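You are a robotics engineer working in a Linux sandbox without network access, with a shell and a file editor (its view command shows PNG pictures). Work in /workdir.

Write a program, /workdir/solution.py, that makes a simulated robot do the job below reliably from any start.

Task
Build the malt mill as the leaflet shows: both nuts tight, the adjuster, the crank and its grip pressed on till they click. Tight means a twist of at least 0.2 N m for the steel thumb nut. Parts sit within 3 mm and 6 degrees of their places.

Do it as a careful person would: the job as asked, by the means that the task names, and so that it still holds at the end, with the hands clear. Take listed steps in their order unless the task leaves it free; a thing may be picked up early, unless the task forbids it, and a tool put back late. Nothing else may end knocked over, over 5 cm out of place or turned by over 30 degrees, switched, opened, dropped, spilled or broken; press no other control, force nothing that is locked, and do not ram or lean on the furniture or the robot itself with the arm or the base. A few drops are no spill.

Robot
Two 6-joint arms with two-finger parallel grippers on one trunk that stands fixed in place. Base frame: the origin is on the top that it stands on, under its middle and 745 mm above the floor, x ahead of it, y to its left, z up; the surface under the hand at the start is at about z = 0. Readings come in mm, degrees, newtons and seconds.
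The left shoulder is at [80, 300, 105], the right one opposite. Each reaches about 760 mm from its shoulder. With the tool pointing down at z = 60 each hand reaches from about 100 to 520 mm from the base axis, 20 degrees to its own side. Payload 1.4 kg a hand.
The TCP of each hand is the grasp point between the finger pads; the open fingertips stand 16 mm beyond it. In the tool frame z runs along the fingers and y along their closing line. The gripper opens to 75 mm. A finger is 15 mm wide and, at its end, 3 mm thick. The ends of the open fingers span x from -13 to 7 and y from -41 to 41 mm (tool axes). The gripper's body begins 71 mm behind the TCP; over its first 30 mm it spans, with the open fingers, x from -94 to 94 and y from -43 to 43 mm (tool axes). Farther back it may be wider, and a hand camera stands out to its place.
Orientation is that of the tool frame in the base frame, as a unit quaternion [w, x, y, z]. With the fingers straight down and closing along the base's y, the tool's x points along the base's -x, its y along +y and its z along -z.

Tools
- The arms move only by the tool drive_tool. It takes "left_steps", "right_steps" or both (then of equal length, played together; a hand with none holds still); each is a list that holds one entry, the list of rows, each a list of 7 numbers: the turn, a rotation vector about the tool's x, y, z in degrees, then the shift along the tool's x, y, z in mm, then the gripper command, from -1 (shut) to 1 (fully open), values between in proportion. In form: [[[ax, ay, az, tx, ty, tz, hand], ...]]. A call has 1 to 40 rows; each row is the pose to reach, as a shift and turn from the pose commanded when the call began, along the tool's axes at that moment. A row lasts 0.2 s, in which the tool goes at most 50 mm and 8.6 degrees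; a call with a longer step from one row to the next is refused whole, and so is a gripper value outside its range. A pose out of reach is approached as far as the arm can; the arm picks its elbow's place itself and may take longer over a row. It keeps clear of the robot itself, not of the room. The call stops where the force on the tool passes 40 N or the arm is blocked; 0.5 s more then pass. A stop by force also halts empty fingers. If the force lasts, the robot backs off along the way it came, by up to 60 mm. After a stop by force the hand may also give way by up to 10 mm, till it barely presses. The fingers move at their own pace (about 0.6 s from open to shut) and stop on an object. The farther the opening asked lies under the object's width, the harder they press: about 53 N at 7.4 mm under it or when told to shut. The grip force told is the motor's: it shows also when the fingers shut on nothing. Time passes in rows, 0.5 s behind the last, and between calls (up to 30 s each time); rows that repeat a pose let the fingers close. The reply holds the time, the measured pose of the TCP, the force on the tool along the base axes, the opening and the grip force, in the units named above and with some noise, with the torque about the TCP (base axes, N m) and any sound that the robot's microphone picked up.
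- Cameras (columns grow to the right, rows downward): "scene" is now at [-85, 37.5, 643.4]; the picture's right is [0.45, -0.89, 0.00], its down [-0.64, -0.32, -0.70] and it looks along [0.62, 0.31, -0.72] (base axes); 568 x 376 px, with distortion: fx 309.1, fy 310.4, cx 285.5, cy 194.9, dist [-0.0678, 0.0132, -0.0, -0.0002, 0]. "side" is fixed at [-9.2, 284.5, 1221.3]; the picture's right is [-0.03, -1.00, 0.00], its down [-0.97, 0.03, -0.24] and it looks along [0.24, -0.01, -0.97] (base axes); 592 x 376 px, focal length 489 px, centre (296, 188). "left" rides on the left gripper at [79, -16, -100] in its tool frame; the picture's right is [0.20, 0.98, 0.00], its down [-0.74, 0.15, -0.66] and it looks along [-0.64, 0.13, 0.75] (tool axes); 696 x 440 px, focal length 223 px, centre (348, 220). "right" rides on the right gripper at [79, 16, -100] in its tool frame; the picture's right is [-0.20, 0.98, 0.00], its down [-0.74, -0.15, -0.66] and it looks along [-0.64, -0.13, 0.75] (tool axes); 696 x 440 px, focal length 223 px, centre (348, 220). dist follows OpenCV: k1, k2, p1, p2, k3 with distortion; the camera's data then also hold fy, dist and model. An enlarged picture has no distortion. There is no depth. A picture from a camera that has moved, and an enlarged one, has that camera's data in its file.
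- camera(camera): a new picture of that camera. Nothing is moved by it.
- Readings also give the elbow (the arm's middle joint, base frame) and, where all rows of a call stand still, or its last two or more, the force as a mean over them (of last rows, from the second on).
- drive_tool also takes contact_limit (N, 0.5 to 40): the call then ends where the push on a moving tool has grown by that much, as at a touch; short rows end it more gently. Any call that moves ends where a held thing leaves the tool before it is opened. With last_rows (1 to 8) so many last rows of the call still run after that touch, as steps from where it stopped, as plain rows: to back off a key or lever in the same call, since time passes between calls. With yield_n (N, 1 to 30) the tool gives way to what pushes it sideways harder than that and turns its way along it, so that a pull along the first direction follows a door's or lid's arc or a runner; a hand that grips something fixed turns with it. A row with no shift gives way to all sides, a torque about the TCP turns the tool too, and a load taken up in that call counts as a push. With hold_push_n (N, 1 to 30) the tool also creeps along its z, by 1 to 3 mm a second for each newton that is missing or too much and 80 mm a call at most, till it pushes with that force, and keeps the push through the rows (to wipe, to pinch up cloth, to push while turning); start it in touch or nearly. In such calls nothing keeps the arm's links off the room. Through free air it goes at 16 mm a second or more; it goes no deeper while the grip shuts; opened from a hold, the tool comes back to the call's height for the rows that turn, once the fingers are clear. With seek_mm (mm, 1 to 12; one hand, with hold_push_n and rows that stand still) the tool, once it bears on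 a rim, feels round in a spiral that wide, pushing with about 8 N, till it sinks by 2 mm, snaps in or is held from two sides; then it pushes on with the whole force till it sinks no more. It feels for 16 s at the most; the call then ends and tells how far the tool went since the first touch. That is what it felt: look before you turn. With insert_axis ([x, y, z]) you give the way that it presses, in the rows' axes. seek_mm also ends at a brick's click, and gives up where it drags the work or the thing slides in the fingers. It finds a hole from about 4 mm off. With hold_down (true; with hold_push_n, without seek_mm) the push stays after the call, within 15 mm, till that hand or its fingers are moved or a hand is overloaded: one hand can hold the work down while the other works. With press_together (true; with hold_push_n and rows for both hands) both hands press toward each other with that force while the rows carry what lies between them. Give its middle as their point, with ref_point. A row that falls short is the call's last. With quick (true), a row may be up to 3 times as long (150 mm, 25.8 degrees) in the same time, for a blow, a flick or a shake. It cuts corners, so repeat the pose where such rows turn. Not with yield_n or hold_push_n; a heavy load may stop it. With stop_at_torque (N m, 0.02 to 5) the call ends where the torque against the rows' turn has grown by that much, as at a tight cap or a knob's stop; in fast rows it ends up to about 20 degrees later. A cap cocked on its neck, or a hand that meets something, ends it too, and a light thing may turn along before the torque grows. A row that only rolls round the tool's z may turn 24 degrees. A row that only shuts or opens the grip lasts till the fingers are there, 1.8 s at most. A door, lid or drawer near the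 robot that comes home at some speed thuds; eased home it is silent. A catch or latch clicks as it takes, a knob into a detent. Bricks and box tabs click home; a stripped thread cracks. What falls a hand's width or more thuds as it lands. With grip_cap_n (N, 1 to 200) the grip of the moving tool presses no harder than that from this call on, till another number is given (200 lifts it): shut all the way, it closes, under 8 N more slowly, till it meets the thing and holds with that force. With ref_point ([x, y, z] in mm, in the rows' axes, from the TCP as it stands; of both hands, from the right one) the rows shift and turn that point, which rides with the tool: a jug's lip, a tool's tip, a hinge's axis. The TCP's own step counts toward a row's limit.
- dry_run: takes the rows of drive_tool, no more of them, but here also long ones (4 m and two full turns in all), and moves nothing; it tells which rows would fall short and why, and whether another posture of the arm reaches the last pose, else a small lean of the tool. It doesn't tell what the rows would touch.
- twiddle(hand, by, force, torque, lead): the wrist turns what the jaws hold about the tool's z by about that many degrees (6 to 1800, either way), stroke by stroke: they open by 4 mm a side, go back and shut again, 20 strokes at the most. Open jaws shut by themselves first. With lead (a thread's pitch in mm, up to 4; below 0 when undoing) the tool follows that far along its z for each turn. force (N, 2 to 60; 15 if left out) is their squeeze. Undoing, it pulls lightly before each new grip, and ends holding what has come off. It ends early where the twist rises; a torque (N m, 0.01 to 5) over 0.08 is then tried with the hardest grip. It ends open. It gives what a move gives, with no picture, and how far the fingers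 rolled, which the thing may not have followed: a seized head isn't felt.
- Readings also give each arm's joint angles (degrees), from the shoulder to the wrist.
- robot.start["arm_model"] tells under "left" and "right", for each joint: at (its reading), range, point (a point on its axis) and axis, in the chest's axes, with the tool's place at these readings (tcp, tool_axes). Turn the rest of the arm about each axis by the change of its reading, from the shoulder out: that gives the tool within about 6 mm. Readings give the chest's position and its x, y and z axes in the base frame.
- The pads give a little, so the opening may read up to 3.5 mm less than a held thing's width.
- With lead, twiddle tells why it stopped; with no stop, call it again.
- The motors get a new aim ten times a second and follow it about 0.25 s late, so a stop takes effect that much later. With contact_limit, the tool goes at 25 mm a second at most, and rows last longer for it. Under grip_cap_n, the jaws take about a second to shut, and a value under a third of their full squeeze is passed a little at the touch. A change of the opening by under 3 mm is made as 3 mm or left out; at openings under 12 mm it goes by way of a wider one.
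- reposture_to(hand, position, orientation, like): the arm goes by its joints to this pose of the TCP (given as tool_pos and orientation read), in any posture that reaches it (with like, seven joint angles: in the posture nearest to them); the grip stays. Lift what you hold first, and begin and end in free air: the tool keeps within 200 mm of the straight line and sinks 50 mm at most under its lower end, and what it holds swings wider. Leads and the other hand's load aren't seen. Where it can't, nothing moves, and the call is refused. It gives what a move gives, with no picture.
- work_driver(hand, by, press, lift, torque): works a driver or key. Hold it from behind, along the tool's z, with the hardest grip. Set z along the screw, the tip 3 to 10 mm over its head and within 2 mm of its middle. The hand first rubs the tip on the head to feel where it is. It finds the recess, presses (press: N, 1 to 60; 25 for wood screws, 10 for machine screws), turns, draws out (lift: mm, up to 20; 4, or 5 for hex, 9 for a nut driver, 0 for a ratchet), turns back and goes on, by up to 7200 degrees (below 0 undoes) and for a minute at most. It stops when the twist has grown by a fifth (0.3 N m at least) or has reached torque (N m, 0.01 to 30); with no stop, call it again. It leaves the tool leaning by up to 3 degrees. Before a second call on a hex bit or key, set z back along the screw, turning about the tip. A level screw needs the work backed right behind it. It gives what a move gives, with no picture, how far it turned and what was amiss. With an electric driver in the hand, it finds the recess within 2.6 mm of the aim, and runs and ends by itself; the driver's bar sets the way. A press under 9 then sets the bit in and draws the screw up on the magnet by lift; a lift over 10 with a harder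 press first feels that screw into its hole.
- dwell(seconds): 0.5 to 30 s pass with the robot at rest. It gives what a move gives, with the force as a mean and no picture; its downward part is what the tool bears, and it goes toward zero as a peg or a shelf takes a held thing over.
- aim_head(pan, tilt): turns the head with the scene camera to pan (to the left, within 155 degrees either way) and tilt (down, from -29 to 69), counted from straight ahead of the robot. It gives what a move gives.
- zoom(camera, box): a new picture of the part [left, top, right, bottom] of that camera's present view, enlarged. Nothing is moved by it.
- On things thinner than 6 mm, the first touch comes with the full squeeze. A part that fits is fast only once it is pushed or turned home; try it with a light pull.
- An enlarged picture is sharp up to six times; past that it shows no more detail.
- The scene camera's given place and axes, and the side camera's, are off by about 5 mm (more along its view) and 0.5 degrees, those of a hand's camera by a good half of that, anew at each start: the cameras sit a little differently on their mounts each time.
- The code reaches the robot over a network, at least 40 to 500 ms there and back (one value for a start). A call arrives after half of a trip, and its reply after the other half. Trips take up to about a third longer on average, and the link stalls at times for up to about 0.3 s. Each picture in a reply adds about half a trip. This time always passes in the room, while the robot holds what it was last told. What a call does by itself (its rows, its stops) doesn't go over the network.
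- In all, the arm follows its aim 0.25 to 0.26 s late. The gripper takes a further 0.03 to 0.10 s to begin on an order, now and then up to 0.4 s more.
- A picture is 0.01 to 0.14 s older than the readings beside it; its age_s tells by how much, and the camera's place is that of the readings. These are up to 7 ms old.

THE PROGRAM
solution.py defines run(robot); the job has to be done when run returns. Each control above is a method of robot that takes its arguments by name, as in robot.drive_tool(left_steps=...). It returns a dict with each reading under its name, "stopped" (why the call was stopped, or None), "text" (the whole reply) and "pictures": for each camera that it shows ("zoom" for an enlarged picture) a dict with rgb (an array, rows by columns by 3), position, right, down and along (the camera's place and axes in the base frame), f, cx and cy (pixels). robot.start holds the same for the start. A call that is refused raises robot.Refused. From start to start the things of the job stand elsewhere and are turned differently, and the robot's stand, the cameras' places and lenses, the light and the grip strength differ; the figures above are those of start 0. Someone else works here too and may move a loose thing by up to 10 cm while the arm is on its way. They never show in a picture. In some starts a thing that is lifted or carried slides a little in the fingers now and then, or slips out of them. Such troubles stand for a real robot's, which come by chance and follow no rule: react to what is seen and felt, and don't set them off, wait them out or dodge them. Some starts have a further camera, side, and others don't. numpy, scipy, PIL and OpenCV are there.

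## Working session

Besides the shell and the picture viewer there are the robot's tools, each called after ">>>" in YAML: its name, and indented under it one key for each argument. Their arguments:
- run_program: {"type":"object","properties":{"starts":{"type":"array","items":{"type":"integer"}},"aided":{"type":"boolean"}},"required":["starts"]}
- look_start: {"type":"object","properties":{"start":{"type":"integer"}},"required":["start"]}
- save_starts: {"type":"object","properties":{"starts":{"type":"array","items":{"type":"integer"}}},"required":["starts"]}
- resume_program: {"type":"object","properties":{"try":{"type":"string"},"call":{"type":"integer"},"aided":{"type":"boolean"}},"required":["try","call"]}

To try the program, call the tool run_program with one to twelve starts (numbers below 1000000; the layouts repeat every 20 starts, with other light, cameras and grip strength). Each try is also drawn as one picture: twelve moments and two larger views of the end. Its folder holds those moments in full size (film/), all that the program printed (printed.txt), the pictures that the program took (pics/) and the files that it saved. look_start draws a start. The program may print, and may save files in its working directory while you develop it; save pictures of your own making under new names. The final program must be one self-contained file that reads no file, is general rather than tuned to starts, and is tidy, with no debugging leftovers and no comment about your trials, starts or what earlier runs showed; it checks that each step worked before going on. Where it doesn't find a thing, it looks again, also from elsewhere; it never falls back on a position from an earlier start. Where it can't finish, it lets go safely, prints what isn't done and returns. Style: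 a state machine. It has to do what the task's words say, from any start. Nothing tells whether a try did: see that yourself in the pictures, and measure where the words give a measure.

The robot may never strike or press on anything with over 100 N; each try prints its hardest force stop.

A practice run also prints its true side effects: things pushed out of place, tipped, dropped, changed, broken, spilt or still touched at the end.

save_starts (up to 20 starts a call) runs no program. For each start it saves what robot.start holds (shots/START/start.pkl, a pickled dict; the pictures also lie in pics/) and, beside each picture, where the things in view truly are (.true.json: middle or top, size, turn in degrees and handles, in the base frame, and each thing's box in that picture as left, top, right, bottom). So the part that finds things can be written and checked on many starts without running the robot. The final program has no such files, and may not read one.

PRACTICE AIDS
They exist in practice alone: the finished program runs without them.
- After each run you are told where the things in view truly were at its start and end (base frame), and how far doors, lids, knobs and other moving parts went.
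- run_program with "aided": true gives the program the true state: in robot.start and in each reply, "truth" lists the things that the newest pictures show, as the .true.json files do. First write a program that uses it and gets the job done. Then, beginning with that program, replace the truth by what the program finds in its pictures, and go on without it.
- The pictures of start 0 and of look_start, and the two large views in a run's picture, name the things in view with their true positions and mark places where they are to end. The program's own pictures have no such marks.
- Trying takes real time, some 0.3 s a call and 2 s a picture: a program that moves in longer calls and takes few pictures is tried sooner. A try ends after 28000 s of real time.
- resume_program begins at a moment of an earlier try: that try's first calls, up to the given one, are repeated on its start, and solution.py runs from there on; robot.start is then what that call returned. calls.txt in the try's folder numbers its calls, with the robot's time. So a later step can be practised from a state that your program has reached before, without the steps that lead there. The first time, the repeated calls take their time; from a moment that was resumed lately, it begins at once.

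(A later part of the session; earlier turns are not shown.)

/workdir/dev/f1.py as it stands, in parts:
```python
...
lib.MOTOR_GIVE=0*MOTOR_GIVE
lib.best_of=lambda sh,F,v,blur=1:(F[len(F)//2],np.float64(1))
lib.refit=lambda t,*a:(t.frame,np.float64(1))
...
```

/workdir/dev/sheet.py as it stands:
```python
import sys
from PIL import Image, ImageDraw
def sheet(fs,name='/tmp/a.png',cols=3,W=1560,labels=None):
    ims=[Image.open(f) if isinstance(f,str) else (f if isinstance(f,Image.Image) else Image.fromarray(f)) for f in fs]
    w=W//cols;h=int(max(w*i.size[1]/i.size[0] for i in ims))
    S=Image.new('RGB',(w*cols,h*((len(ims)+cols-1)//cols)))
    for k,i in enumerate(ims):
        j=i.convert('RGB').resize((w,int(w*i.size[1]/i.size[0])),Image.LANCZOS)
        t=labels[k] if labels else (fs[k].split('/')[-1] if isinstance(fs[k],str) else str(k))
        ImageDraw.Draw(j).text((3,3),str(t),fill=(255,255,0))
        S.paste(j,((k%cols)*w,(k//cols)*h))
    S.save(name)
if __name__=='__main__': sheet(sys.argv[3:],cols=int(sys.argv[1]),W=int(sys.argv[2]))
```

```bash
cd /workdir; sed 's/np.float64//g' runs/032_start432/log.txt | grep -av "^near\|^study" | cut -c1-260 | head -70
```

```text
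cal [1.2 0.6 1.1 1.2 0.7 0.7 0.6 1.2 0.4 0.8 0.9 0.4] [ 0.  0.  0.2 3.5 -1. -0.1] @26
STATE SURVEY t=52 cpu=3 @26
found [('ring', (1.33), [181.0, 572.0, 16.0]), ('nut', (1.16), [238.0, 81.0, 20.0]), ('ring', (1.14), [261.0, 726.0, 4.0]), ('bush', (1.13), [357.0, 445.0, 20.0]), ('nut', (1.1), [252.0, 31.0, 21.0]), ('tube', (1.09), [402.0, 147.0, 59.0]), ('bush', (1.08), [3
missing [] @100
STATE INSPECT t=223 cpu=51 @100
STATE GRASP t=234 cpu=4 @105
PLAN 0 bush 20.24 22 32 tilt40/-74 z24 tilt39/-30 z59 True (0, 0) @105
ROBOT drive_tool stops so far: 1 / stopped in row 12 (left hand): the arm was blocked (arm near the robot's body); the commanded pose is now the measured one @106
TROUBLE 0 GRASP Trouble("stopped in row 12 (left hand): the arm was blocked (arm near the robot's body); the commanded pose is now the measured one")  @106
STATE RECOVER t=242 cpu=2 @106
ROBOT reposture_to stops so far: 1 @107
ROBOT drive_tool stops so far: 1 @108
ROBOT drive_tool stops so far: 1 @109
STATE REGAIN t=246 cpu=0 @109
ROBOT drive_tool stops so far: 1 @110
search [6. 6. 5.9 6. ] #17 @111
ROBOT drive_tool stops so far: 1 @112
mill 0.62 [-0.  0. -0. -0.9 -0.3 -0.6] #18 @113
STATE INSPECT t=255 cpu=1 @113
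ROBOT drive_tool stops so far: 1 @114
ROBOT drive_tool stops so far: 1 @117
STATE GRASP t=264 cpu=4 @118
PLAN 0 bush 20.10 22 32 tilt41/-74 z24 tilt39/-30 z59 True (0, 0) @118
ROBOT drive_tool left hand out of reach, approached as far as the arm can: row 19 (row 19: the arm would meet the robot's body; short by 9.0 mm and 7.0 degrees) / stops so far: 1 @119
sight bush 0.47 0.47 [ 0. -0.  0.  0.3 -0.1 0.9] #21 @120
ROBOT drive_tool left hand out of reach, approached as far as the arm can: row 1 (row 1: the arm would meet the robot's body; short by 4.0 mm and 0.0 degrees) / stops so far: 1 @121
ROBOT drive_tool left hand out of reach, approached as far as the arm can: row 1 (row 1: the arm would meet the robot's body; short by 15.0 mm and 7.0 degrees) / stops so far: 1 @122
ROBOT drive_tool left hand out of reach, approached as far as the arm can: row 1 (row 1: the arm would meet the robot's body; short by 14.0 mm and 7.0 degrees) / stops so far: 1 @123
ROBOT drive_tool left hand out of reach, approached as far as the arm can: row 1 (row 1: the arm would meet the robot's body; short by 14.0 mm and 7.0 degrees) / stops so far: 1 @124
sight bush 0.46 0.45 [ 0. -0.  0.  0.2 0.2 0.8] #22 @125
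ROBOT drive_tool left hand out of reach, approached as far as the arm can: row 1 (row 1: the arm would meet the robot's body; short by 3.0 mm and 0.0 degrees) / stops so far: 1 @126
ROBOT drive_tool left hand out of reach, approached as far as the arm can: row 1 (row 1: the arm would meet the robot's body; short by 16.0 mm and 5.0 degrees) / stops so far: 1 @127
ROBOT drive_tool left hand out of reach, approached as far as the arm can: row 1 (row 1: the arm would meet the robot's body; short by 13.0 mm and 6.0 degrees) / stops so far: 1 @128
ROBOT drive_tool stops so far: 1 @129
sight bush 0.50 0.48 [ 0. -0.  0.  0.2 0.2 0.8] #23 @130
ROBOT drive_tool stops so far: 1 @131
ROBOT drive_tool stops so far: 1 @132
ROBOT drive_tool stops so far: 1 @133
ROBOT drive_tool stops so far: 1 @134
sight bush 0.47 0.48 [-0.  0. -0.  0.6 0.5 1.3] #24 @135
miss 113.50 [55.3 88.2 41.3] 32.00 @135
TROUBLE 0 GRASP Trouble('the fingers do not get around the bush')  @135
STATE RECOVER t=285 cpu=3 @135
ROBOT drive_tool stops so far: 1 @136
ROBOT drive_tool left hand out of reach, approached as far as the arm can: row 5 (row 5: joint 4 at its end (1 is at the shoulder); short by 6.0 mm and 0.0 degrees) / stops so far: 1 @137
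STATE REGAIN t=290 cpu=0 @137
ROBOT drive_tool left hand out of reach, approached as far as the arm can: row 3 (row 3: joint 4 at its end (1 is at the shoulder); short by 14.0 mm and 4.0 degrees) / stops so far: 1 @138
search [4.9 4.6 2.4 4.6] #25 @139
ROBOT drive_tool stops so far: 1 @140
mill 0.00 [ 0. 0. -3. -5. -5. -0.] #26 @141
TROUBLE 0 REGAIN Trouble('the mill is not where it was')  @141
STATE RECOVER t=295 cpu=1 @141
ROBOT drive_tool left hand out of reach, approached as far as the arm can: row 17 (row 17: the arm can't take that pose from this posture; short by 4.0 mm and 2.0 degrees) / stops so far: 1 @142
ROBOT drive_tool left hand out of reach, approached as far as the arm can: row 2 (row 2: joint 4 at its end (1 is at the shoulder); short by 7.0 mm and 0.0 degrees) / stops so far: 1 @143
STATE REGAIN t=300 cpu=0 @143
ROBOT drive_tool left hand out of reach, approached as far as the arm can: row 2 (row 2: joint 4 at its end (1 is at the shoulder); short by 5.0 mm and 1.0 degrees) / stops so far: 1 @144
search [6.2 6.2 6.2 6.2] #27 @145
ROBOT drive_tool left hand out of reach, approached as far as the arm can: row 2 (row 2: the arm can't take that pose from this posture; short by 7.0 mm and 3.0 degrees) / stops so far: 1 @146
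mill 0.59 [-0.7 -0.1 -0.1 -0.2 0.9 0. ] #28 @147
STATE SURVEY t=303 cpu=1 @147
ROBOT drive_tool stops so far: 1 @148
ROBOT drive_tool left hand out of reach, approached as far as the arm can: row 2 (row 2: joint 4, 6 at its end (1 is at the shoulder); short by 5.0 mm and 1.0 degrees) / stops so far: 1 @149
ROBOT drive_tool left hand out of reach, approached as far as the arm can: row 2 (row 2: the arm can't take that pose from this posture; short by 7.0 mm and 1.0 degrees) / stops so far: 1 @151
ROBOT drive_tool left hand out of reach, approached as far as the arm can: row 2 (row 2: the arm can't take that pose from this posture; short by 8.0 mm and 1.0 degrees) / stops so far: 1 @153
ROBOT drive_tool left hand out of reach, approached as far as the arm can: row 1 (row 1: the arm can't take that pose from this posture; short by 4.0 mm and 0.0 degrees) / stops so far: 1 @155
ROBOT dwell stops so far: 1 @157
ROBOT drive_tool left hand out of reach, approached as far as the arm can: row 4 (row 4: joint 4 at its end (1 is at the shoulder); short by 21.0 mm and 2.0 degrees) / stops so far: 1 @159
ROBOT drive_tool left hand out of reach, approached as far as the arm can: row 2 (row 2: joint 4 at its end (1 is at the shoulder); short by 9.0 mm and 1.0 degrees) / stops so far: 1 @161
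ROBOT drive_tool left hand out of reach, approached as far as the arm can: row 7 (row 7: joint 4 at its end (1 is at the shoulder); short by 8.0 mm and 3.0 degrees) / stops so far: 1 @163
ROBOT drive_tool left hand out of reach, approached as far as the arm can: row 1 (row 1: joint 4 at its end (1 is at the shoulder); short by 4.0 mm and 0.0 degrees) / stops so far: 1 @165
```

```bash
cd /workdir; cat src/b_kin.py src/g_room.py
```

```text
# ---------------------------------------------------------------- poses

def pose(rotation=np.eye(3), position=(0, 0, 0)):
    rotation, position = np.asarray(rotation, float), np.asarray(position, float)
    out = np.zeros(np.broadcast_shapes(rotation.shape[:-2], position.shape[:-1]) + (4, 4))
    out[..., :3, :3], out[..., :3, 3], out[..., 3, 3] = rotation, position, 1
    return out


def shift(position):
    return pose(position=position)


def turn(axis, degrees):
    """A turn about the x, y or z axis (0, 1 or 2)."""
    angle = np.radians(degrees)
    i, j = (axis + 1) % 3, (axis + 2) % 3
    out = np.zeros(np.shape(angle) + (4, 4))
    out[..., axis, axis] = out[..., 3, 3] = 1
    out[..., i, i] = out[..., j, j] = np.cos(angle)
    out[..., j, i] = np.sin(angle)
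    out[..., i, j] = -out[..., j, i]
    return out


def inverse(frame):
    back = np.swapaxes(frame[..., :3, :3], -1, -2)
    return pose(back, -(back @ frame[..., :3, 3:])[..., 0])


def apply(frame, points):
    points = np.asarray(points, float)
    if points.ndim == 1:
        return frame[..., :3, :3] @ points + frame[..., :3, 3]
    return points @ np.swapaxes(frame[..., :3, :3], -1, -2) + frame[..., None, :3, 3]


def from_twist(twist):
    """The pose given by a rotation vector and a shift."""
    return pose(Rotation.from_rotvec(twist[:3], degrees=True).as_matrix(), twist[3:])


def to_twist(frame):
    return np.r_[Rotation.from_matrix(frame[:3, :3]).as_rotvec(degrees=True), frame[:3, 3]]


def length(vectors):
    return np.linalg.norm(vectors, axis=-1)


def unit(vectors):
    return vectors / np.maximum(length(vectors), 1e-9)[..., None]


def angle_between(a, b):
    return np.degrees(np.arccos(np.clip(np.sum(unit(a) * unit(b), -1), -1, 1)))


def heading(vector):
    return np.degrees(np.arctan2(vector[..., 1], vector[..., 0]))


def wrap(degrees):
    return (degrees + 180) % 360 - 180


def swing(frame, axis):
    """The frame turned about its origin by the least angle that lays its z along the axis."""
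    normal = np.cross(frame[:3, 2], axis)
    if length(normal) < 1e-9:
        normal = frame[:3, 0]
    rotation = Rotation.from_rotvec(unit(normal) * angle_between(frame[:3, 2], axis), degrees=True)
    return pose(rotation.as_matrix() @ frame[:3, :3], frame[:3, 3])


def spins(step):
    return turn(2, np.arange(0, 360, step))


def grid(*axes):
    """All combinations of the given values, one array for each axis."""
    return [values.ravel() for values in np.meshgrid(*axes, indexing="ij")]


# ---------------------------------------------------------------- the left arm's kinematics

ARM_FOOT = np.array([60.0, 300.0, 105.0])
SHOULDER_OUT, UPPER_ARM, FOREARM, WRIST_DROP = 20.0, 264.0, (245.0, 60.0), 74.0
WRIST_TO_TCP = np.array([44.0, 0.0, 166.3])
JOINT_MIN = np.array([-148.0, -88.0, 2.0, -88.0, 2.0, -118.0])
JOINT_MAX = np.array([173.0, 118.0, 175.0, 88.0, 178.0, 118.0])
WORK_MIN = np.maximum(JOINT_MIN, [-110, -55, 22, -88, 10, -118])
WORK_MAX = np.minimum(JOINT_MAX, [105, 118, 175, 88, 170, 118])


def link_frames(joints):
    """The frames at the shoulder, elbow, forearm's end, wrist and TCP."""
    q = np.moveaxis(np.asarray(joints, float), -1, 0)
    shoulder = shift(ARM_FOOT) @ turn(2, -q[0]) @ shift([SHOULDER_OUT, 0, 0]) @ turn(1, q[1])
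    elbow = shoulder @ shift([0, 0, UPPER_ARM]) @ turn(1, q[2] - 90)
    knuckle = elbow @ shift([FOREARM[0], 0, FOREARM[1]]) @ turn(1, q[3] - 90)
    wrist = knuckle @ shift([0, 0, -WRIST_DROP]) @ turn(0, q[4] - 90)
    tool = wrist @ turn(2, q[5]) @ turn(1, 180) @ shift(WRIST_TO_TCP)
    return shoulder, elbow, knuckle, wrist, tool


def forward(joints):
    return link_frames(joints)[-1]


def backward(tool):
    """The joint angles of a TCP pose, NaN beyond the arm's length."""
    wrist = apply(tool, -WRIST_TO_TCP) - ARM_FOOT
    yaw = heading(wrist)
    local = turn(2, -yaw) @ tool @ turn(1, 180)
    pitch = np.arctan2(local[..., 0, 2], local[..., 2, 2])
    out = length(wrist[..., :2]) - SHOULDER_OUT + WRIST_DROP * np.sin(pitch)
    high = wrist[..., 2] + WRIST_DROP * np.cos(pitch)
    fore = np.hypot(*FOREARM)
    with np.errstate(invalid="ignore"):
        bend = np.arccos((out ** 2 + high ** 2 - UPPER_ARM ** 2 - fore ** 2) / (2 * UPPER_ARM * fore))
    second = np.arctan2(out, high) - np.arctan2(fore * np.sin(bend), UPPER_ARM + fore * np.cos(bend))
    third = bend + np.arctan2(FOREARM[1], FOREARM[0])
    return np.degrees(np.stack([
        -np.radians(yaw), second, third, pitch + np.pi - second - third,
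        np.arccos(np.clip(local[..., 1, 2], -1, 1)), np.arctan2(local[..., 1, 0], local[..., 1, 1])], -1))


def joint_axes(joints):
    """A point on each joint's axis and its direction, and the frames of the links."""
    frames = shoulder, elbow, knuckle, wrist, tool = link_frames(joints)
    across = shoulder[..., :3, 1]
    points = [np.broadcast_to(ARM_FOOT, across.shape)] + [f[..., :3, 3] for f in (shoulder, elbow, knuckle, wrist, wrist)]
    axes = [np.broadcast_to(-UP, across.shape), across, across, across, wrist[..., :3, 0], wrist[..., :3, 2]]
    return np.stack(points, -2), np.stack(axes, -2), frames


def jacobian(joints):
    """How far the TCP goes for each degree of each joint (3 x 6)."""
    points, axes, frames = joint_axes(joints)
    return np.radians(np.cross(axes, frames[-1][:3, 3] - points)).T


@dataclass
class Load:
    """A force on the tool, along the base axes, and the point of the tool frame where it acts."""
    force: np.ndarray = field(default_factory=lambda: np.zeros(3))
    point: np.ndarray = field(default_factory=lambda: np.zeros(3))


def joint_torques(joints, load):
    """The torques that the arm's own weight and that the load put on the joints, in N m."""
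    points, axes, (shoulder, elbow, knuckle, wrist, tool) = joint_axes(joints)

    def torque(force, at):
        return np.sum(np.cross(at[..., None, :] - points, force[..., None, :]) * axes, -1) / 1000

    links = [(2, 11.8, apply(shoulder, [0, 0, UPPER_ARM / 2])), (3, 9.8, apply(elbow, [122, 0, 30])),
             (4, 4.4, apply(knuckle, [0, 0, -37])), (5, 3.9, wrist[..., :3, 3]), (6, 6.9, apply(tool, [-44, 0, -100]))]
    own = sum(torque(-weight * UP, centre) * (np.arange(6) < carriers) for carriers, weight, centre in links)
    return own, torque(load.force, tool[..., :3, 3] + (tool[..., :3, :3] @ load.point[..., None])[..., 0])


def joint_room(joints):
    """How far the joint nearest to the end of its working range is from it; negative beyond."""
    return np.nan_to_num(np.minimum(joints - WORK_MIN, WORK_MAX - joints).min(-1), nan=-99)


def read_tool(reply):
    w, x, y, z = reply["left_orientation"]
    return pose(Rotation.from_quat([x, y, z, w]).as_matrix(), reply["left_tool_pos"])


def read_joints(reply):
    """The joint readings, sharpened with the finer reading of the TCP's place."""
    joints = np.delete(np.array(reply["left_joint angles"], float), 2)
    slope = jacobian(joints)
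    miss = reply["left_tool_pos"] - forward(joints)[:3, 3]
    return joints + slope.T @ np.linalg.solve(slope @ slope.T + 4 * np.eye(3), miss)


# ---------------------------------------------------------------- keeping clear of things

def finger_balls():
    """Balls (x, y, z, radius) that fill a finger whose inner face is y = 0."""
    balls = []
    for z in (14.5, 10, 5, -1, -8, -16, -25, -35, -47, -60):
        radius = np.interp(-z, [-14.5, 0, 20, 35, 50], [1.5, 2.8, 5, 8, 13])
        back = np.interp(-z, [-16, 0, 20, 35, 60], [-6, -18, -32, -55, -95]) + radius
        count = int((7.5 - radius - back) / max(4.5, 1.5 * radius)) + 2
        balls += [(x, radius, z, radius) for x in np.linspace(back, 7.5 - radius, count)]
    return np.array(balls)


FINGER_BALLS = finger_balls()
HAND_BALLS = np.array(
    [(x, y, -81, 13) for x in np.linspace(-86, -2, 6) for y in np.linspace(-34, 34, 5)]
    + [(-44, 0, -105, 35), (-44, 0, -130, 35), (-86, 0, -103, 24), (-44, 0, -166, 46), (87, -17, -110, 22)]
    + [(*point, 12) for point in np.linspace((-5, -2, -127), (70, -15, -109), 6)])
WRIST_BALLS = np.array([(50, 0, -74, 36), (73, 0, -74, 38), (45, 0, -30, 36)])
FOREARM_BALLS = np.array([(245, 0, 60, 50), (195, 0, 60, 40), (145, 0, 60, 40), (95, 0, 60, 40), (0, 0, 0, 55)])
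COLUMN = Shape().lathe([(38, -105), (38, 0)]).box((0, 0, -102), (72, 200, 6))
UPPER_LINK = Shape().box((0, UPPER_ARM / 2, 0), (54, UPPER_ARM, 76))  # its z is the axis of the shoulder
UPPER_LINK.lathe([(33, -46), (33, 46)]).lathe([(40, -46), (40, 46)], (0, UPPER_ARM))
FAR = 40.0


def balls_around(shape):
    """Balls (x, y, z, radius) that roughly fill a shape."""
    balls = []
    for solid in shape.solids:
        radius = max(solid.half[0] if solid.is_round else solid.half.min(), 4)
        spans = np.maximum(solid.half - radius / 2, 0) * [not solid.is_round, not solid.is_round, 1]
        offsets = np.stack(grid(*[np.linspace(-span, span, int(2 * span / max(radius, 12)) + 1 + (span > 4))
                                  if span > 4 else [0] for span in spans]), 1)
        balls += [(*point, 1.15 * radius) for point in solid.centre + offsets]
    return np.array(balls)


class Room:
    """The things that the arm and what it holds must keep clear of."""

    def __init__(self):
        self.calibration, self.things, self.held = Calibration(), [], None
        self.random = np.random.default_rng(0)
        self.dislike = np.zeros((3, 3))  # weighs the tool's axes at random, so that a failed plan is not made again

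    def without(self, part):
        return [thing for thing in self.things if thing is not part]

    def balls(self, joints, opening, held):
        """The centres of the balls around the hand, its load and the forearm in each posture, and their radii."""
        shoulder, elbow, knuckle, _, tool = [self.calibration.foot @ frame for frame in link_frames(joints)]
        finger = FINGER_BALLS + [0, opening / 2, 0, 0]
        hand = [finger, finger * [1, -1, 1, 1], HAND_BALLS]
        if held:
            load = balls_around(held.kind.shape)
            hand.append(np.c_[apply(held.frame, load[:, :3]), load[:, 3]])
        hand = np.concatenate(hand)
        links = (tool, hand), (knuckle, WRIST_BALLS), (elbow, FOREARM_BALLS)
        centres = np.concatenate([apply(frame, balls[:, :3]) for frame, balls in links], 1)
        return centres, np.concatenate([balls[:, 3] for _, balls in links]), shoulder

    def gaps(self, joints, opening, held=None, things=None):
        """The least gap to the table, to the arm itself and to each thing, for each posture."""
        centres, radii, shoulder = self.balls(joints, opening, held)
        hand, hand_radii = centres[:, :-len(FOREARM_BALLS)], radii[:-len(FOREARM_BALLS)]
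        gaps = [(centres[..., 2] - radii).min(1)]
        for shape, local in ((COLUMN, hand - ARM_FOOT), (UPPER_LINK, apply(inverse(shoulder @ turn(0, 90)), hand))):
            gaps.append((shape.distance(local) - hand_radii).min(1))
        lowest, highest = (centres - radii[:, None]).min(1) - FAR, (centres + radii[:, None]).max(1) + FAR
        for thing in self.things if things is None else things:
            corners, gap = thing.corners(), np.full(len(joints), FAR)
            near = np.all((lowest < corners.max(0)) & (highest > corners.min(0)), 1)
            if near.any():
                gap[near] = (thing.kind.shape.distance(apply(inverse(thing.frame), centres[near])) - radii).min(1)
            gaps.append(gap)
        return np.minimum(np.stack(gaps, 1), FAR)

    def clearance(self, joints, opening):
        return self.gaps(joints, opening, self.held).min(1)

    def way_out(self, tool, opening):
        """The postures along the best straight way from a tight pose of the tool into free space."""
        ways = [UP] + list(unit(apply(spins(45), [1, 0, 1]))) + list(unit(apply(spins(45), [1, 0, 0.2])))
        if not self.held:
            ways = [backing_way(tool), -tool[:3, 2]] + [unit(way - tool[:3, 1] * (way @ tool[:3, 1])) for way in ways]
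        options, steps = [], np.arange(0, 121, 4.0)
        for rank, way in enumerate(ways):
            path = self.calibration.solve(shift(np.outer(steps, way)) @ tool)
            path = path[:max(np.argmin(np.r_[joint_room(path - self.calibration.errors[0]), -1] > 0), 1)]
            gaps = self.gaps(path, opening, self.held)
            closer = np.cumsum(np.maximum(np.minimum(gaps[0], 3) - gaps, 0).sum(1))
            costs = 5 * closer + 2 * np.maximum(14 - gaps.min(1), 0) + 0.1 * np.abs(steps[:len(path)] - 32) + min(rank, 2)
            options.append((costs.min(), path[:costs.argmin() + 1]))
        path = min(options, key=lambda option: option[0])[1]
        return np.concatenate([path[:1], path])

    def route(self, start, goal, opening):
        """A fine chain of postures from start to goal, and the clearance along it."""
        nodes, legs = np.array([start, goal]), {}
        ends = self.clearance(nodes, opening)

        def tightest(a, b):
            if (a, b) not in legs:
                path = np.linspace(nodes[a], nodes[b], int(spans[a, b] / 9) + 2)
                gaps = self.clearance(path, opening)
                excused = (ends - 1 + 0.15 * length(landmarks(path)[:, None] - marks[None, :2]).max(-1)).min(1)
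                legs[a, b] = path, gaps, gaps[gaps < excused].min(initial=FAR)
            return legs[a, b][2]

        for attempt, margin in enumerate((10, 10, 9, 7, 6, 5, 4, 4)):
            marks = landmarks(nodes)
            spans = length(marks[:, None] - marks[None]).max(-1) + 25
            for _ in range(100):
                costs = spans * (1 + spans / 300 * (attempt > 1))
                for (a, b), (_, _, gap) in legs.items():
                    costs[a, b] = np.inf if gap < margin else spans[a, b]
                before = dijkstra(costs, indices=0, return_predecessors=True)[1]
                if before[1] < 0:
                    break
                chain = [1]
                while chain[0]:
                    chain.insert(0, before[chain[0]])
                pairs = list(zip(chain, chain[1:]))
                if all(tightest(a, b) >= margin for a, b in pairs):
                    return [np.concatenate([legs[pair][index] for pair in pairs]) for index in (0, 1)]
            nodes = np.concatenate([nodes, self.waypoints(start, goal, opening, 1 + attempt / 2)] + [
                self.climb(end, opening) for end, gap in zip(nodes, ends) if attempt % 2 and gap < 25])
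        raise Trouble("no free way for the arm")

    def waypoints(self, start, goal, opening, width):
        """Free postures above and around the straight way."""
        share = np.clip(self.random.uniform(-0.6, 1.6, (60, 1)), 0, 1)
        raised = self.random.uniform(0, 1, (60, 1)) * [0, -22, -14, 8, 0, 0] * width ** 0.5
        joints = start + share * (goal - start) + raised + self.random.normal(0, 1, (60, 6)) * [3, 3, 4, 8, 6, 8] * width
        joints = np.clip(joints, WORK_MIN + 5, WORK_MAX - 5)
        return joints[self.clearance(joints, opening) > 15][:16]

    def climb(self, joints, opening):
        """Postures that lead from a tight one up into free space."""
        chain = [joints]
        for _ in range(15):
            steps = self.random.normal([0, -0.7, -0.5, 0.3, 0, 0], [0.5, 1, 1, 1.5, 1.5, 1.5], (40, 6))
            tries = np.clip(chain[-1] + steps, WORK_MIN + 4, WORK_MAX - 4)
            worth = np.minimum(self.clearance(tries, opening), 25) + 0.3 * forward(tries)[:, 2, 3]
            chain.append(tries[worth.argmax()])
        return chain[3::3]


def landmarks(joints):
    """Points that tell how far the hand moves between postures."""
    return apply(forward(joints), [[0, 0, 40], [87, -17, -110], [-95, 0, -80], [-44, 0, -200]])
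```

```bash
cd /workdir; grep -ac "out of reach" runs/03[02]_*/log.txt | grep -v ":0"; grep -a "out of reach" runs/03[02]_*/log.txt | grep -av start432 | cut -c1-250 | head -20; sed 's/np.float64//g' runs/032_start431/log.txt | grep -av "^near\|stops so far: [0-9]* @" | cut -c1-200 | sed -n '12,135p'
```

```text
runs/032_start431/log.txt:19
runs/032_start432/log.txt:58
runs/032_start431/log.txt:ROBOT drive_tool left hand out of reach, approached as far as the arm can: row 2 (row 2: the arm would meet the robot's body; short by 4.0 mm and 0.0 degrees) @1006
runs/032_start431/log.txt:ROBOT drive_tool left hand out of reach, approached as far as the arm can: row 1 (row 1: the arm would meet the robot's body; short by 10.0 mm and 1.0 degrees) @1007
runs/032_start431/log.txt:ROBOT drive_tool left hand out of reach, approached as far as the arm can: row 1 (row 1: the arm would meet the robot's body; short by 9.0 mm and 1.0 degrees) @1008
runs/032_start431/log.txt:ROBOT drive_tool left hand out of reach, approached as far as the arm can: row 1 (row 1: the arm would meet the robot's body; short by 10.0 mm and 1.0 degrees) @1009
runs/032_start431/log.txt:ROBOT drive_tool left hand out of reach, approached as far as the arm can: row 1 (row 1: the arm would meet the robot's body; short by 10.0 mm and 1.0 degrees) @1012
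runs/032_start431/log.txt:ROBOT drive_tool left hand out of reach, approached as far as the arm can: row 1 (row 1: the arm would meet the robot's body; short by 9.0 mm and 1.0 degrees) @1013
runs/032_start431/log.txt:ROBOT drive_tool left hand out of reach, approached as far as the arm can: row 1 (row 1: the arm would meet the robot's body; short by 9.0 mm and 1.0 degrees) @1014
runs/032_start431/log.txt:ROBOT drive_tool left hand out of reach, approached as far as the arm can: row 2 (row 2: joint 4 at its end (1 is at the shoulder); short by 7.0 mm and 1.0 degrees) @1016
runs/032_start431/log.txt:ROBOT drive_tool left hand out of reach, approached as far as the arm can: row 1 (row 1: joint 4 at its end (1 is at the shoulder); short by 4.0 mm and 0.0 degrees) @1017
runs/032_start431/log.txt:ROBOT drive_tool left hand out of reach, approached as far as the arm can: row 8 (row 8: the arm can't take that pose from this posture; short by 14.0 mm and 2.0 degrees) @1027
runs/032_start431/log.txt:ROBOT drive_tool left hand out of reach, approached as far as the arm can: row 3 (row 3: the arm can't take that pose from this posture; short by 9.0 mm and 1.0 degrees) @1031
runs/032_start431/log.txt:ROBOT drive_tool left hand out of reach, approached as far as the arm can: row 4 (row 4: the arm would meet the robot's body; short by 5.0 mm and 0.0 degrees) / stops so far: 1 @1103
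runs/032_start431/log.txt:ROBOT drive_tool left hand out of reach, approached as far as the arm can: row 1 (row 1: the arm would meet the robot's body; short by 5.0 mm and 1.0 degrees) / stops so far: 1 @1104
runs/032_start431/log.txt:ROBOT drive_tool left hand out of reach, approached as far as the arm can: row 1 (row 1: the arm would meet the robot's body; short by 5.0 mm and 1.0 degrees) / stops so far: 1 @1105
runs/032_start431/log.txt:ROBOT drive_tool left hand out of reach, approached as far as the arm can: row 1 (row 1: the arm would meet the robot's body; short by 5.0 mm and 1.0 degrees) / stops so far: 1 @1106
runs/032_start431/log.txt:ROBOT drive_tool left hand out of reach, approached as far as the arm can: row 1 (row 1: the arm would meet the robot's body; short by 5.0 mm and 1.0 degrees) / stops so far: 1 @1109
runs/032_start431/log.txt:ROBOT drive_tool left hand out of reach, approached as far as the arm can: row 1 (row 1: the arm would meet the robot's body; short by 5.0 mm and 1.0 degrees) / stops so far: 1 @1110
runs/032_start431/log.txt:ROBOT drive_tool left hand out of reach, approached as far as the arm can: row 1 (row 1: the arm would meet the robot's body; short by 4.0 mm and 1.0 degrees) / stops so far: 1 @1111
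runs/032_start431/log.txt:ROBOT drive_tool left hand out of reach, approached as far as the arm can: row 2 (row 2: the arm would meet the robot's body; short by 3.0 mm and 1.0 degrees) / stops so far: 1 @1134
STATE INSPECT t=250 cpu=49 @98
study bush bush 0.93 [ 0.4 0.  3. -0.8 -0.2 -0.7] #15 #16 @103
STATE GRASP t=260 cpu=3 @103
PLAN 0 bush 18.00 22 32 tilt0/126 z27 tilt0/137 z60 True (0, 0) @103
sight bush 0.52 0.52 [-0. -0.1 -0.  1.4 0.2 1.5] #17 @105
sight bush 0.53 0.53 [-0. -0.1 -0.  1.2 0.6 1.6] #18 @109
sight bush 0.53 0.52 [-0. -0. -0.  0.8 0.5 1.5] #19 @112
miss 0.50 [-0.7 -0.4 -0.4] 32.00 @112
shut 20.50 55.20 [ 0.2 0.5 -0.5] @113
lifted [-0.1 -0.6 -4.5] [ 0.4 -0.3 -0.5] @115
held 0.54/0.54/0.54 [ 0.1 -0.4 -0. -0.3 -0.3 -0.2] 20.50 #20 @116
STATE INSERT t=288 cpu=3 @116
held 0.61/0.62/0.62 [ 0. -0.4 0.  0.8 0.  0.1] 19.70 #21 @118
held 0.60/0.60/0.60 [ 0.2 0.3 0.  0.2 -0.1 -0.2] 19.70 #22 #23 @121
offset 0.60 [-0. -0.1 0.1 0.2 0.2 -0.3] #24 #25 @121
go 12 [0. 0. 0.] [0. 0. 0.] [-0.6 0.2 0.9] 1.00 0 @122
go 7.00 [0. 0. 0.] [-0.4 0.2 0. ] [0. 0.2 1.2] 0.30 0 @123
go 2.00 [0. 0. 0.] [-0.4 0.2 0. ] [0.1 0.6 0.9] 1.20 0 @124
go -3.00 [0. 0. 0.] [-0.4 0.2 0. ] [0.2 0.4 4.9] 4.70 0 @125
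STATE SEAT t=307 cpu=1 @125
press 4.00 [-1.7 0.9 0.4] [1.4 0.2 4.6] 0 @126
press 8.00 [-1.8 1.4 0.7] [-0.8 0.1 9.1] 0 @127
STATE CHECK t=318 cpu=0 @131
mill 0.61 [-0.1 -0.4 0.1 -0.1 -1. -0.5] #26 #27 @134
gauge bush 0.68 [-0.1 -0.1 0. -1.8 0.5 2. ] #28 @134
offset 0.59 [-0. -0.3 -0. -1.  1.  0.4] #29 #30 @137
gauge bush 0.58 [-0.2 -0.8 0.  0.2 0.7 0.4] #31 @137
DONE 0 bush 0.38 328.10 @137
STATE INSPECT t=328 cpu=1 @137
study bush bush 1.03 [-0.1 0.  3. -1.5 0.2 -0.8] #32 #33 @142
STATE GRASP t=340 cpu=4 @142
PLAN 1 bush 17.68 22 32 tilt-30/-131 z39 tilt-29/101 z60 True (0, 0) @142
sight bush 0.55 0.55 [ 0. -0. -0.  0.2 -0.3 0.5] #34 @144
sight bush 0.55 0.55 [ 0. -0. -0.  0.6 -1.  0.4] #35 @147
sight bush 0.52 0.52 [ 0. -0. -0.  0.6 -0.8 0.2] #36 @150
miss 0.74 [-0.7 -0.2 -0.2] 31.70 @150
shut 19.70 54.60 [-0.4 -0.4 -0.3] @151
lifted [-0.1 -1. -7. ] [-1.  0.3 0.2] @153
held 0.58/0.59/0.57 [-0.4 -0.1 0.2 0.1 -0.1 -0.1] 19.70 #37 @154
STATE INSERT t=366 cpu=5 @154
held 0.54/0.54/0.53 [ 0.2 -0.7 -0.1 -0.1 -0.  0.1] 19.60 #38 @156
held 0.45/0.45/0.45 [ 0.4 -0.3 -0.2 -0.3 -0.1 0.3] 19.60 #39 #40 @159
offset 0.52 [ 0. -0.3 0.1 0.3 1.5 0.4] #41 #42 @159
go 12 [0. 0. 0.] [0. 0. 0.] [ 0.3 -1. -0. ] 0.20 0 @160
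go 12 [0. 0. 0.] [ 0.2 -0.7 0. ] [-0.2 -0.  0.3] 0.10 0 @161
go 7.00 [0. 0. 0.] [ 0.1 -0.7 0. ] [-0.3 0.2 2.3] -0.60 0 @162
go 2.00 [0. 0. 0.] [ 0.1 -0.7 0. ] [ 0.4 -1.1 6.4] 4.60 0 @163
go 12.37 [0. 0. 0.] [ 0.1 -0.7 0. ] [-0.6 -1.4 -2.2] 0.00 0 @164
go 11.37 [0. 0. 0.] [ 0.1 -0.7 0. ] [ 0.2 -0.6 0.1] 0.10 0 @165
go 6.37 [0. 0. 0.] [ 0.2 -1.1 0. ] [ 0.2 -0.1 2.8] 1.60 0 @166
go 1.37 [0. 0. 0.] [ 0.2 -1.1 0. ] [ 0.2 -1.2 6.9] 4.00 0 @167
go 12.27 [0. 0. 0.] [ 0.2 -1.1 0. ] [-1.3 -1. -1.9] -1.60 0 @168
held 0.51/0.51/0.51 [-0.3 0.5 0.2 0.4 0.1 -0.3] 19.60 #43 #44 @170
offset 0.52 [ 0. -0.3 -0.1 0.3 0.4 0.4] #45 #46 @170
go 11.27 [0. 0. 0.] [ 0.2 -1.1 0. ] [-0.1 0.2 1.2] 0.10 0 @171
go 6.27 [0. 0. 0.] [ 0.1 -1.  0. ] [0.4 0.8 1.9] 0.30 0 @172
go 1.27 [0. 0. 0.] [ 0.1 -1.  0. ] [0.5 1. 6.8] 3.10 0 @173
go 12.06 [0. 0. 0.] [ 0.1 -1.  0. ] [-0.9 -0.2 -1.3] -0.30 0 @174
go 11.06 [ 0.3 -1.3 0. ] [ 0.1 -1.  0. ] [-0.  0.7 0.2] 0.50 0 @175
go 11.06 [ 0.3 -1.3 0. ] [ 0.1 -0.5 0. ] [-0.  1.  0.5] -0.60 0 @176
go 11.06 [ 0.3 -1.3 0. ] [0.1 0.2 0. ] [ 0.1 -0.1 -0. ] -0.30 0 @177
go 6.06 [ 0.3 -1.3 0. ] [0.1 0.1 0. ] [0.4 0.4 3.9] 3.00 0 @178
go 1.06 [ 0.3 -1.3 0. ] [0.1 0.1 0. ] [ 0.4 -0.2 8.9] 6.60 0 @179
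go 13.00 [ 0.3 -1.3 0. ] [0.1 0.1 0. ] [-0.7 -0.5 -0.4] -0.20 0 @180
go 12 [-0.3 1.3 0. ] [0.1 0.1 0. ] [-0.8 -2.9 1.8] -0.20 0 @181
go 12 [-0.3 1.3 0. ] [-0.4 -1.9 0. ] [-0.6 -0.7 1.4] 1.20 0 @182
go 12 [-0.3 1.3 0. ] [-0.9 -2.4 0. ] [0.9 0.3 1.9] 0.00 0 @183
go 7.00 [-0.3 1.3 0. ] [-0.2 -2.2 0. ] [0.8 0.4 2.3] 0.30 0 @184
go 2.00 [-0.3 1.3 0. ] [-0.2 -2.2 0. ] [ 0.6 -0.  5.7] 3.30 0 @185
go -3.00 [-0.3 1.3 0. ] [-0.2 -2.2 0. ] [ 0.7 -0.8 9.8] 6.80 0 @186
go 10.83 [-0.3 1.3 0. ] [-0.2 -2.2 0. ] [-0.2 0.1 -0.6] -0.10 0 @187
go 9.83 [1.3 0.3 0. ] [-0.2 -2.2 0. ] [-0.9 0.9 1.2] 0.30 0 @188
go 9.83 [1.3 0.3 0. ] [-0.9 -1.6 0. ] [-0.8 1.4 0.9] 0.40 0 @189
go 9.83 [1.3 0.3 0. ] [-1.4 -0.6 0. ] [-0.7 1.  0.4] -0.70 0 @190
go 4.83 [1.3 0.3 0. ] [-1.9 0.1 0. ] [-0.9 0.3 4.5] 3.30 0 @191
go 13.00 [1.3 0.3 0. ] [-1.9 0.1 0. ] [-1.3 -0.2 -1.4] -0.60 0 @192
go 12 [-1.3 -0.3 0. ] [-1.9 0.1 0. ] [ 1.5 0.2 -0.4] 0.20 0 @193
go 12 [-1.3 -0.3 0. ] [-0.9 0.3 0. ] [-0.3 0.1 -0.2] 0.10 0 @194
go 7.00 [-1.3 -0.3 0. ] [-1.1 0.3 0. ] [ 0.7 -0.1 3.2] 1.50 0 @195
go 2.00 [-1.3 -0.3 0. ] [-1.1 0.3 0. ] [0.7 0.3 8.1] 5.60 0 @196
go 13.00 [-1.3 -0.3 0. ] [-1.1 0.3 0. ] [-0.1 0.3 -0.8] -0.90 0 @197
go 12 [ 0.5 -2.5 0. ] [-1.1 0.3 0. ] [0.3 0.7 0.1] 0.20 0 @198
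go 12 [ 0.5 -2.5 0. ] [-0.9 0.8 0. ] [ 0.7 -0.1 0.3] -0.10 0 @199
go 7.00 [ 0.5 -2.5 0. ] [-0.4 0.8 0. ] [-0. -0.2 3.1] 4.50 0 @200
go 13.00 [ 0.5 -2.5 0. ] [-0.4 0.8 0. ] [-1.9 -0.4 -1.8] -0.50 0 @201
go 12 [-0.5 2.5 0. ] [-0.4 0.8 0. ] [-0.8 -2.2 1.7] -0.20 0 @202
go 12 [-0.5 2.5 0. ] [-1. -0.8 0. ] [ 1. -1.8 1.1] -0.90 0 @203
go 12 [-0.5 2.5 0. ] [-0.3 -2.  0. ] [ 0.2 -0.1 1.1] 0.70 0 @204
go 7.00 [-0.5 2.5 0. ] [-0.2 -2.1 0. ] [ 1. -0.1 2.9] 2.80 0 @205
go 2.00 [-0.5 2.5 0. ] [-0.2 -2.1 0. ] [ 1.1 -0.3 7.9] 6.10 0 @206
go 13.00 [-0.5 2.5 0. ] [-0.2 -2.1 0. ] [-0.3 -0.2 -1.4] -0.50 0 @207
held 0.51/0.51/0.51 [-0.1 0.1 0.1 0.2 -0. -0.3] 19.60 #47 #48 @209
offset 0.52 [ 0. -0.3 0.  0.3 0.8 0.5] #49 #50 @209
go 12 [0. 0. 0.] [-0.2 -2.1 0. ] [0.2 3.2 0.9] 0.30 0 @210
go 12 [0. 0. 0.] [-0.  0.1 0. ] [-0.7 0.1 -0.6] -0.40 0 @211
go 12 [0. 0. 0.] [-0.5 0.2 0. ] [0.1 0.1 0.2] -0.30 0 @212
go 7.00 [0. 0. 0.] [-0.5 0.3 0. ] [0.6 0.6 3.1] 1.00 0 @213
go 2.00 [0. 0. 0.] [-0.5 0.3 0. ] [0.9 0.3 7.6] 5.70 0 @214
go 13.00 [0. 0. 0.] [-0.5 0.3 0. ] [ 0.4 0.4 -0.7] -0.60 0 @215
go 12 [ 0.8 -3.9 0. ] [-0.5 0.3 0. ] [0.2 1.7 0. ] -0.50 0 @216
go 12 [ 0.8 -3.9 0. ] [-0.3 1.5 0. ] [ 0.1 0.7 -0.4] -0.10 0 @217
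go 7.00 [ 0.8 -3.9 0. ] [-0.3 1.9 0. ] [0.1 0.2 3.8] 2.80 0 @218
go 2.00 [ 0.8 -3.9 0. ] [-0.3 1.9 0. ] [ 1.1 -1.2 8.2] 6.10 0 @219
go 13.00 [ 0.8 -3.9 0. ] [-0.3 1.9 0. ] [ 0.2 -1.7 0.6] -0.50 0 @220
go 12 [-0.8 3.9 0. ] [-0.3 1.9 0. ] [ 0.2 -3.5 2. ] -0.30 0 @221
go 12 [-0.8 3.9 0. ] [-0.1 -0.5 0. ] [ 0.4 -1.1 1. ] 0.80 0 @222
go 12 [-0.8 3.9 0. ] [ 0.2 -1.3 0. ] [0.2 0.5 1.4] 0.00 0 @223
go 7.00 [-0.8 3.9 0. ] [ 0.3 -1.  0. ] [0.7 0.2 3.1] 2.10 0 @224
go 2.00 [-0.8 3.9 0. ] [ 0.3 -1.  0. ] [0.8 0.1 8.1] 5.70 0 @225
go 13.00 [-0.8 3.9 0. ] [ 0.3 -1.  0. ] [-1.2 -0.5 -1. ] -0.40 0 @226
TROUBLE 1 INSERT Trouble('the bush does not go in')  @226
STATE RECOVER t=502 cpu=2 @226
held 0.59/0.59/0.58 [ 0.1 -0.1 -0.1 -0.1 -0.  0.1] 19.60 #51 @229
down [ 1.5 -0.9 3.2] 1.70 @231
STATE REGAIN t=526 cpu=1 @235
search [5.9 5.9 5.8 5.9] #52 @237
mill 0.58 [ 0.3 -0.2 0.1 -0.2 0.7 0.6] #53 @239
STATE INSPECT t=536 cpu=2 @239
study bush bush 1.02 [ 0.2 -0.3 0.1 0.8 0.6 -0.1] #54 #55 @244
STATE GRASP t=545 cpu=4 @244
PLAN 1 bush 18.11 22 32 tilt40/-18 z38 tilt39/77 z59 True (0, 0) @244
sight bush 0.55 0.55 [0. 0. 0. 0. 0.4 0.8] #56 @246
sight bush 0.53 0.53 [ 0.  0.  0. -0.4 0.7 0.7] #57 @250
sight bush 0.49 0.50 [-0.  0. -0. -0.4 0.5 0.8] #58 @254
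```

```bash
cd /workdir/runs/032_start431; python ../../dev/sheet.py 2 1400 ov/039.jpg ov/040.jpg ov/041.jpg ov/042.jpg; sed 's/np.float64//g' log.txt | grep -av "^near\|stops so far: [0-9]* @" | cut -c1-200 | sed -n '136,215p'
```

```text
miss 0.81 [-0.8 -0.2 -0.2] 31.60 @254
shut 21.10 55.00 [-0.1 0.3 -0.4] @255
lifted [ 0.6 -1. -4.9] [ 0.5 0.2 -0.5] @257
held 0.54/0.58/0.58 [-0.2 -0.1 -0.2 0.2 -0. -0.7] 21.10 #59 @258
STATE INSERT t=572 cpu=5 @258
held 0.55/0.57/0.57 [-0. -0.1 -0.  0.5 -0.1 -0.6] 21.10 #60 @261
held 0.56/0.56/0.56 [ 0.  0.  0. -0. -0. -0.1] 21.10 #61 #62 @264
offset 0.49 [-0.  0.3 -0.1 -1.2 0.3 -0.3] #63 #64 @264
go 12 [0. 0. 0.] [0. 0. 0.] [ 3.5 -4.2 1.4] 1.00 0 @265
go 12 [0. 0. 0.] [ 2.5 -2.9 0. ] [ 2.4 -4.  0.5] 1.40 0 @266
go 12 [0. 0. 0.] [ 4.1 -5.7 0. ] [ 3. -4.1 0.4] 1.70 0 @267
go 13.00 [0. 0. 0.] [ 6.3 -8.6 0. ] [ 3.7 -4.4 -0.8] 0.70 0 @268
go 12 [0. 0. 0.] [ 6.3 -8.6 0. ] [ 3.3 -4.  0.7] 0.50 0 @269
go 12 [0. 0. 0.] [ 8.6 -11.4  0. ] [ 1.8 -2.6 2. ] 3.00 0 @270
go 12 [0. 0. 0.] [ 9.8 -13.3  0. ] [1.3 0.1 3.6] 3.80 0 @271
go 7.00 [0. 0. 0.] [ 10.7 -13.2  0. ] [1.8 1.4 6.5] 4.30 0 @272
go 2.00 [0. 0. 0.] [ 10.7 -13.2  0. ] [1.6 2.6 9. ] 4.90 0 @273
go -3.00 [0. 0. 0.] [ 10.7 -13.2  0. ] [ 2.  3.8 13.9] 6.00 0 @274
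go 13.00 [0. 0. 0.] [ 10.7 -13.2  0. ] [-1.4 3.3 -1.8] -0.30 0 @275
held 0.55/0.55/0.55 [ 0.5 -0.2 0.4 -0.2 -0.2 0.1] 21.20 #65 #66 @277
offset 0.28 [ 0.1 0.3 -1.2 -3.7 0.6 0. ] #67 #68 @277
go 12 [0. 0. 0.] [ 10.7 -13.2  0. ] [-3.  4.8 -0.3] 0.20 0 @278
go 12 [0. 0. 0.] [ 8.6 -9.8 0. ] [-3.2 5.1 -0.1] -0.20 0 @279
go 12 [0. 0. 0.] [ 6.4 -6.2 0. ] [-3.4 4.6 0.4] -0.30 0 @280
go 13.00 [0. 0. 0.] [ 4.1 -3.1 0. ] [-3.4 3.9 -0.9] -0.70 0 @281
go 12 [0.3 1.3 0. ] [ 4.1 -3.1 0. ] [-3.5 2.4 0.6] 0.00 0 @282
go 12 [0.3 1.3 0. ] [ 1.6 -1.4 0. ] [-1.8 1.6 1.5] -0.30 0 @283
go 12 [0.3 1.3 0. ] [ 0.3 -0.3 0. ] [-1.5 1.2 1.3] -0.50 0 @284
go 7.00 [0.3 1.3 0. ] [-0.7 0.6 0. ] [0.9 0.4 3.2] 1.10 0 @285
go 2.00 [0.3 1.3 0. ] [-0.7 0.6 0. ] [1.7 1.9 8.2] 4.20 0 @286
go 13.00 [0.3 1.3 0. ] [-0.7 0.6 0. ] [ 0.4 1.9 -0.4] -0.90 0 @287
go 12 [-0.3 -1.3 0. ] [-0.7 0.6 0. ] [-0.1 -0.5 0.8] -0.20 0 @288
go 7.00 [-0.3 -1.3 0. ] [-0.8 0.3 0. ] [ 0.5 -0.5 3.3] 1.30 0 @289
go 2.00 [-0.3 -1.3 0. ] [-0.8 0.3 0. ] [1.5 2.1 8.3] 2.40 0 @290
go 13.00 [-0.3 -1.3 0. ] [-0.8 0.3 0. ] [ 0.7 1.1 -0.7] -0.50 0 @291
go 12 [-1.3 0.3 0. ] [-0.8 0.3 0. ] [ 1.9 -1.7 1.4] -0.10 0 @292
go 12 [-1.3 0.3 0. ] [ 0.6 -1.  0. ] [ 0.8 -0.6 1.8] -0.70 0 @293
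go 12 [-1.3 0.3 0. ] [ 1.1 -1.4 0. ] [-1.1 -0.2 0.4] -0.30 0 @294
go 7.00 [-1.3 0.3 0. ] [ 0.3 -1.5 0. ] [0.2 0.3 3.3] 1.10 0 @295
go 2.00 [-1.3 0.3 0. ] [ 0.3 -1.5 0. ] [0.8 1.8 8.3] 2.80 0 @296
go 13.00 [-1.3 0.3 0. ] [ 0.3 -1.5 0. ] [-1.  0.9 -0.9] -0.20 0 @297
go 12 [ 1.3 -0.3 0. ] [ 0.3 -1.5 0. ] [-0.1 -0.1 1.9] 0.20 0 @298
go 7.00 [ 1.3 -0.3 0. ] [ 0.3 -1.6 0. ] [0.9 1. 3.3] 0.70 0 @299
go 2.00 [ 1.3 -0.3 0. ] [ 0.3 -1.6 0. ] [1.2 1.3 8.2] 3.40 0 @300
go 13.00 [ 1.3 -0.3 0. ] [ 0.3 -1.6 0. ] [ 0.2 0.1 -0.2] -0.20 0 @301
go 12 [0.6 2.5 0. ] [ 0.3 -1.6 0. ] [ 0.5 -0.  0.7] 0.90 0 @302
go 7.00 [0.6 2.5 0. ] [ 0.6 -1.6 0. ] [1. 0.5 3.3] 1.40 0 @303
go 2.00 [0.6 2.5 0. ] [ 0.6 -1.6 0. ] [1.4 2. 8.3] 2.80 0 @304
go 13.00 [0.6 2.5 0. ] [ 0.6 -1.6 0. ] [-0.3 1.8 -0.7] -0.40 0 @305
go 12 [-0.6 -2.5 0. ] [ 0.6 -1.6 0. ] [0.3 2.1 0.5] -0.60 0 @306
go 12 [-0.6 -2.5 0. ] [ 0.8 -0.1 0. ] [-0.2 0.7 1.1] -0.40 0 @307
go 12 [-0.6 -2.5 0. ] [0.7 0.3 0. ] [ 0.5 -0.2 0.8] -0.30 0 @308
go 7.00 [-0.6 -2.5 0. ] [1.1 0.2 0. ] [0.5 0.1 3.1] 2.50 0 @309
go 2.00 [-0.6 -2.5 0. ] [1.1 0.2 0. ] [1. 1.6 8.3] 2.70 0 @310
go 13.00 [-0.6 -2.5 0. ] [1.1 0.2 0. ] [-0.4 1.3 -1.7] -1.10 0 @311
held 0.59/0.59/0.59 [-0.4 -0.2 -0.4 0.  0.2 -0.1] 21.00 #69 #70 @313
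offset 0.07 [ 0.1 0.  0. -0.9 2.  0.5] #71 #72 @313
TROUBLE 1 INSERT Trouble('the seat of the bush is not where it was')  @313
STATE RECOVER t=684 cpu=6 @313
held 0.56/0.57/0.57 [-0.  0. -0.  0.5 -0.1 -0.7] 21.00 #73 @317
down [ 1.8 -0.7 2.8] 1.80 @319
STATE REGAIN t=712 cpu=1 @323
search [0.7 5.5 5.5 5.5] #74 @325
mill 0.58 [ 0.2 -0.1 0.2 0.7 2.1 0. ] #75 @327
STATE INSPECT t=723 cpu=2 @327
study bush bush 0.88 [ -12.4 -170.7  27.3  4.7  3.8  -3.6] #76 #77 @332
STATE GRASP t=732 cpu=4 @332
PLAN 1 bush 18.81 22 32 tilt-31/-102 z36 tilt39/46 z59 True (0, 0) @332
sight bush 0.58 0.59 [-0.1 0.2 0.6 -0.1 -1.6 -0.2] #78 @334
sight bush 0.56 0.57 [-0.  0.2 0.6 0.3 -1.9 -0.2] #79 @337
sight bush 0.54 0.55 [ 0.1 0.2 0.7 -0.7 -1.2 -0.4] #80 @341
miss 1.61 [ 0.2 -0.2 -0.6] 32.20 @341
shut 19.70 55.10 [ 0. -0.2 -0.6] @342
lifted [-2.1 -0. -5.3] [-0.2 1.3 -1.7] @344
held 0.61/0.61/0.61 [-0.8 0.9 -0.7 -0. -0.1 -0.7] 19.70 #81 @345
STATE INSERT t=760 cpu=4 @345
held 0.60/0.60/0.60 [-0.2 0.2 -0.2 -0.  0.1 0.1] 19.70 #82 @348
held 0.60/0.61/0.61 [-0.1 0.1 -0.1 -0.7 0.2 0.9] 19.70 #83 #84 @351
offset 0.58 [-0.2 -0.1 -0.1 -0.5 0.3 -0.2] #85 #86 @351
go 12 [0. 0. 0.] [0. 0. 0.] [ 1.5 -0.7 0.9] -0.10 0 @352
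```

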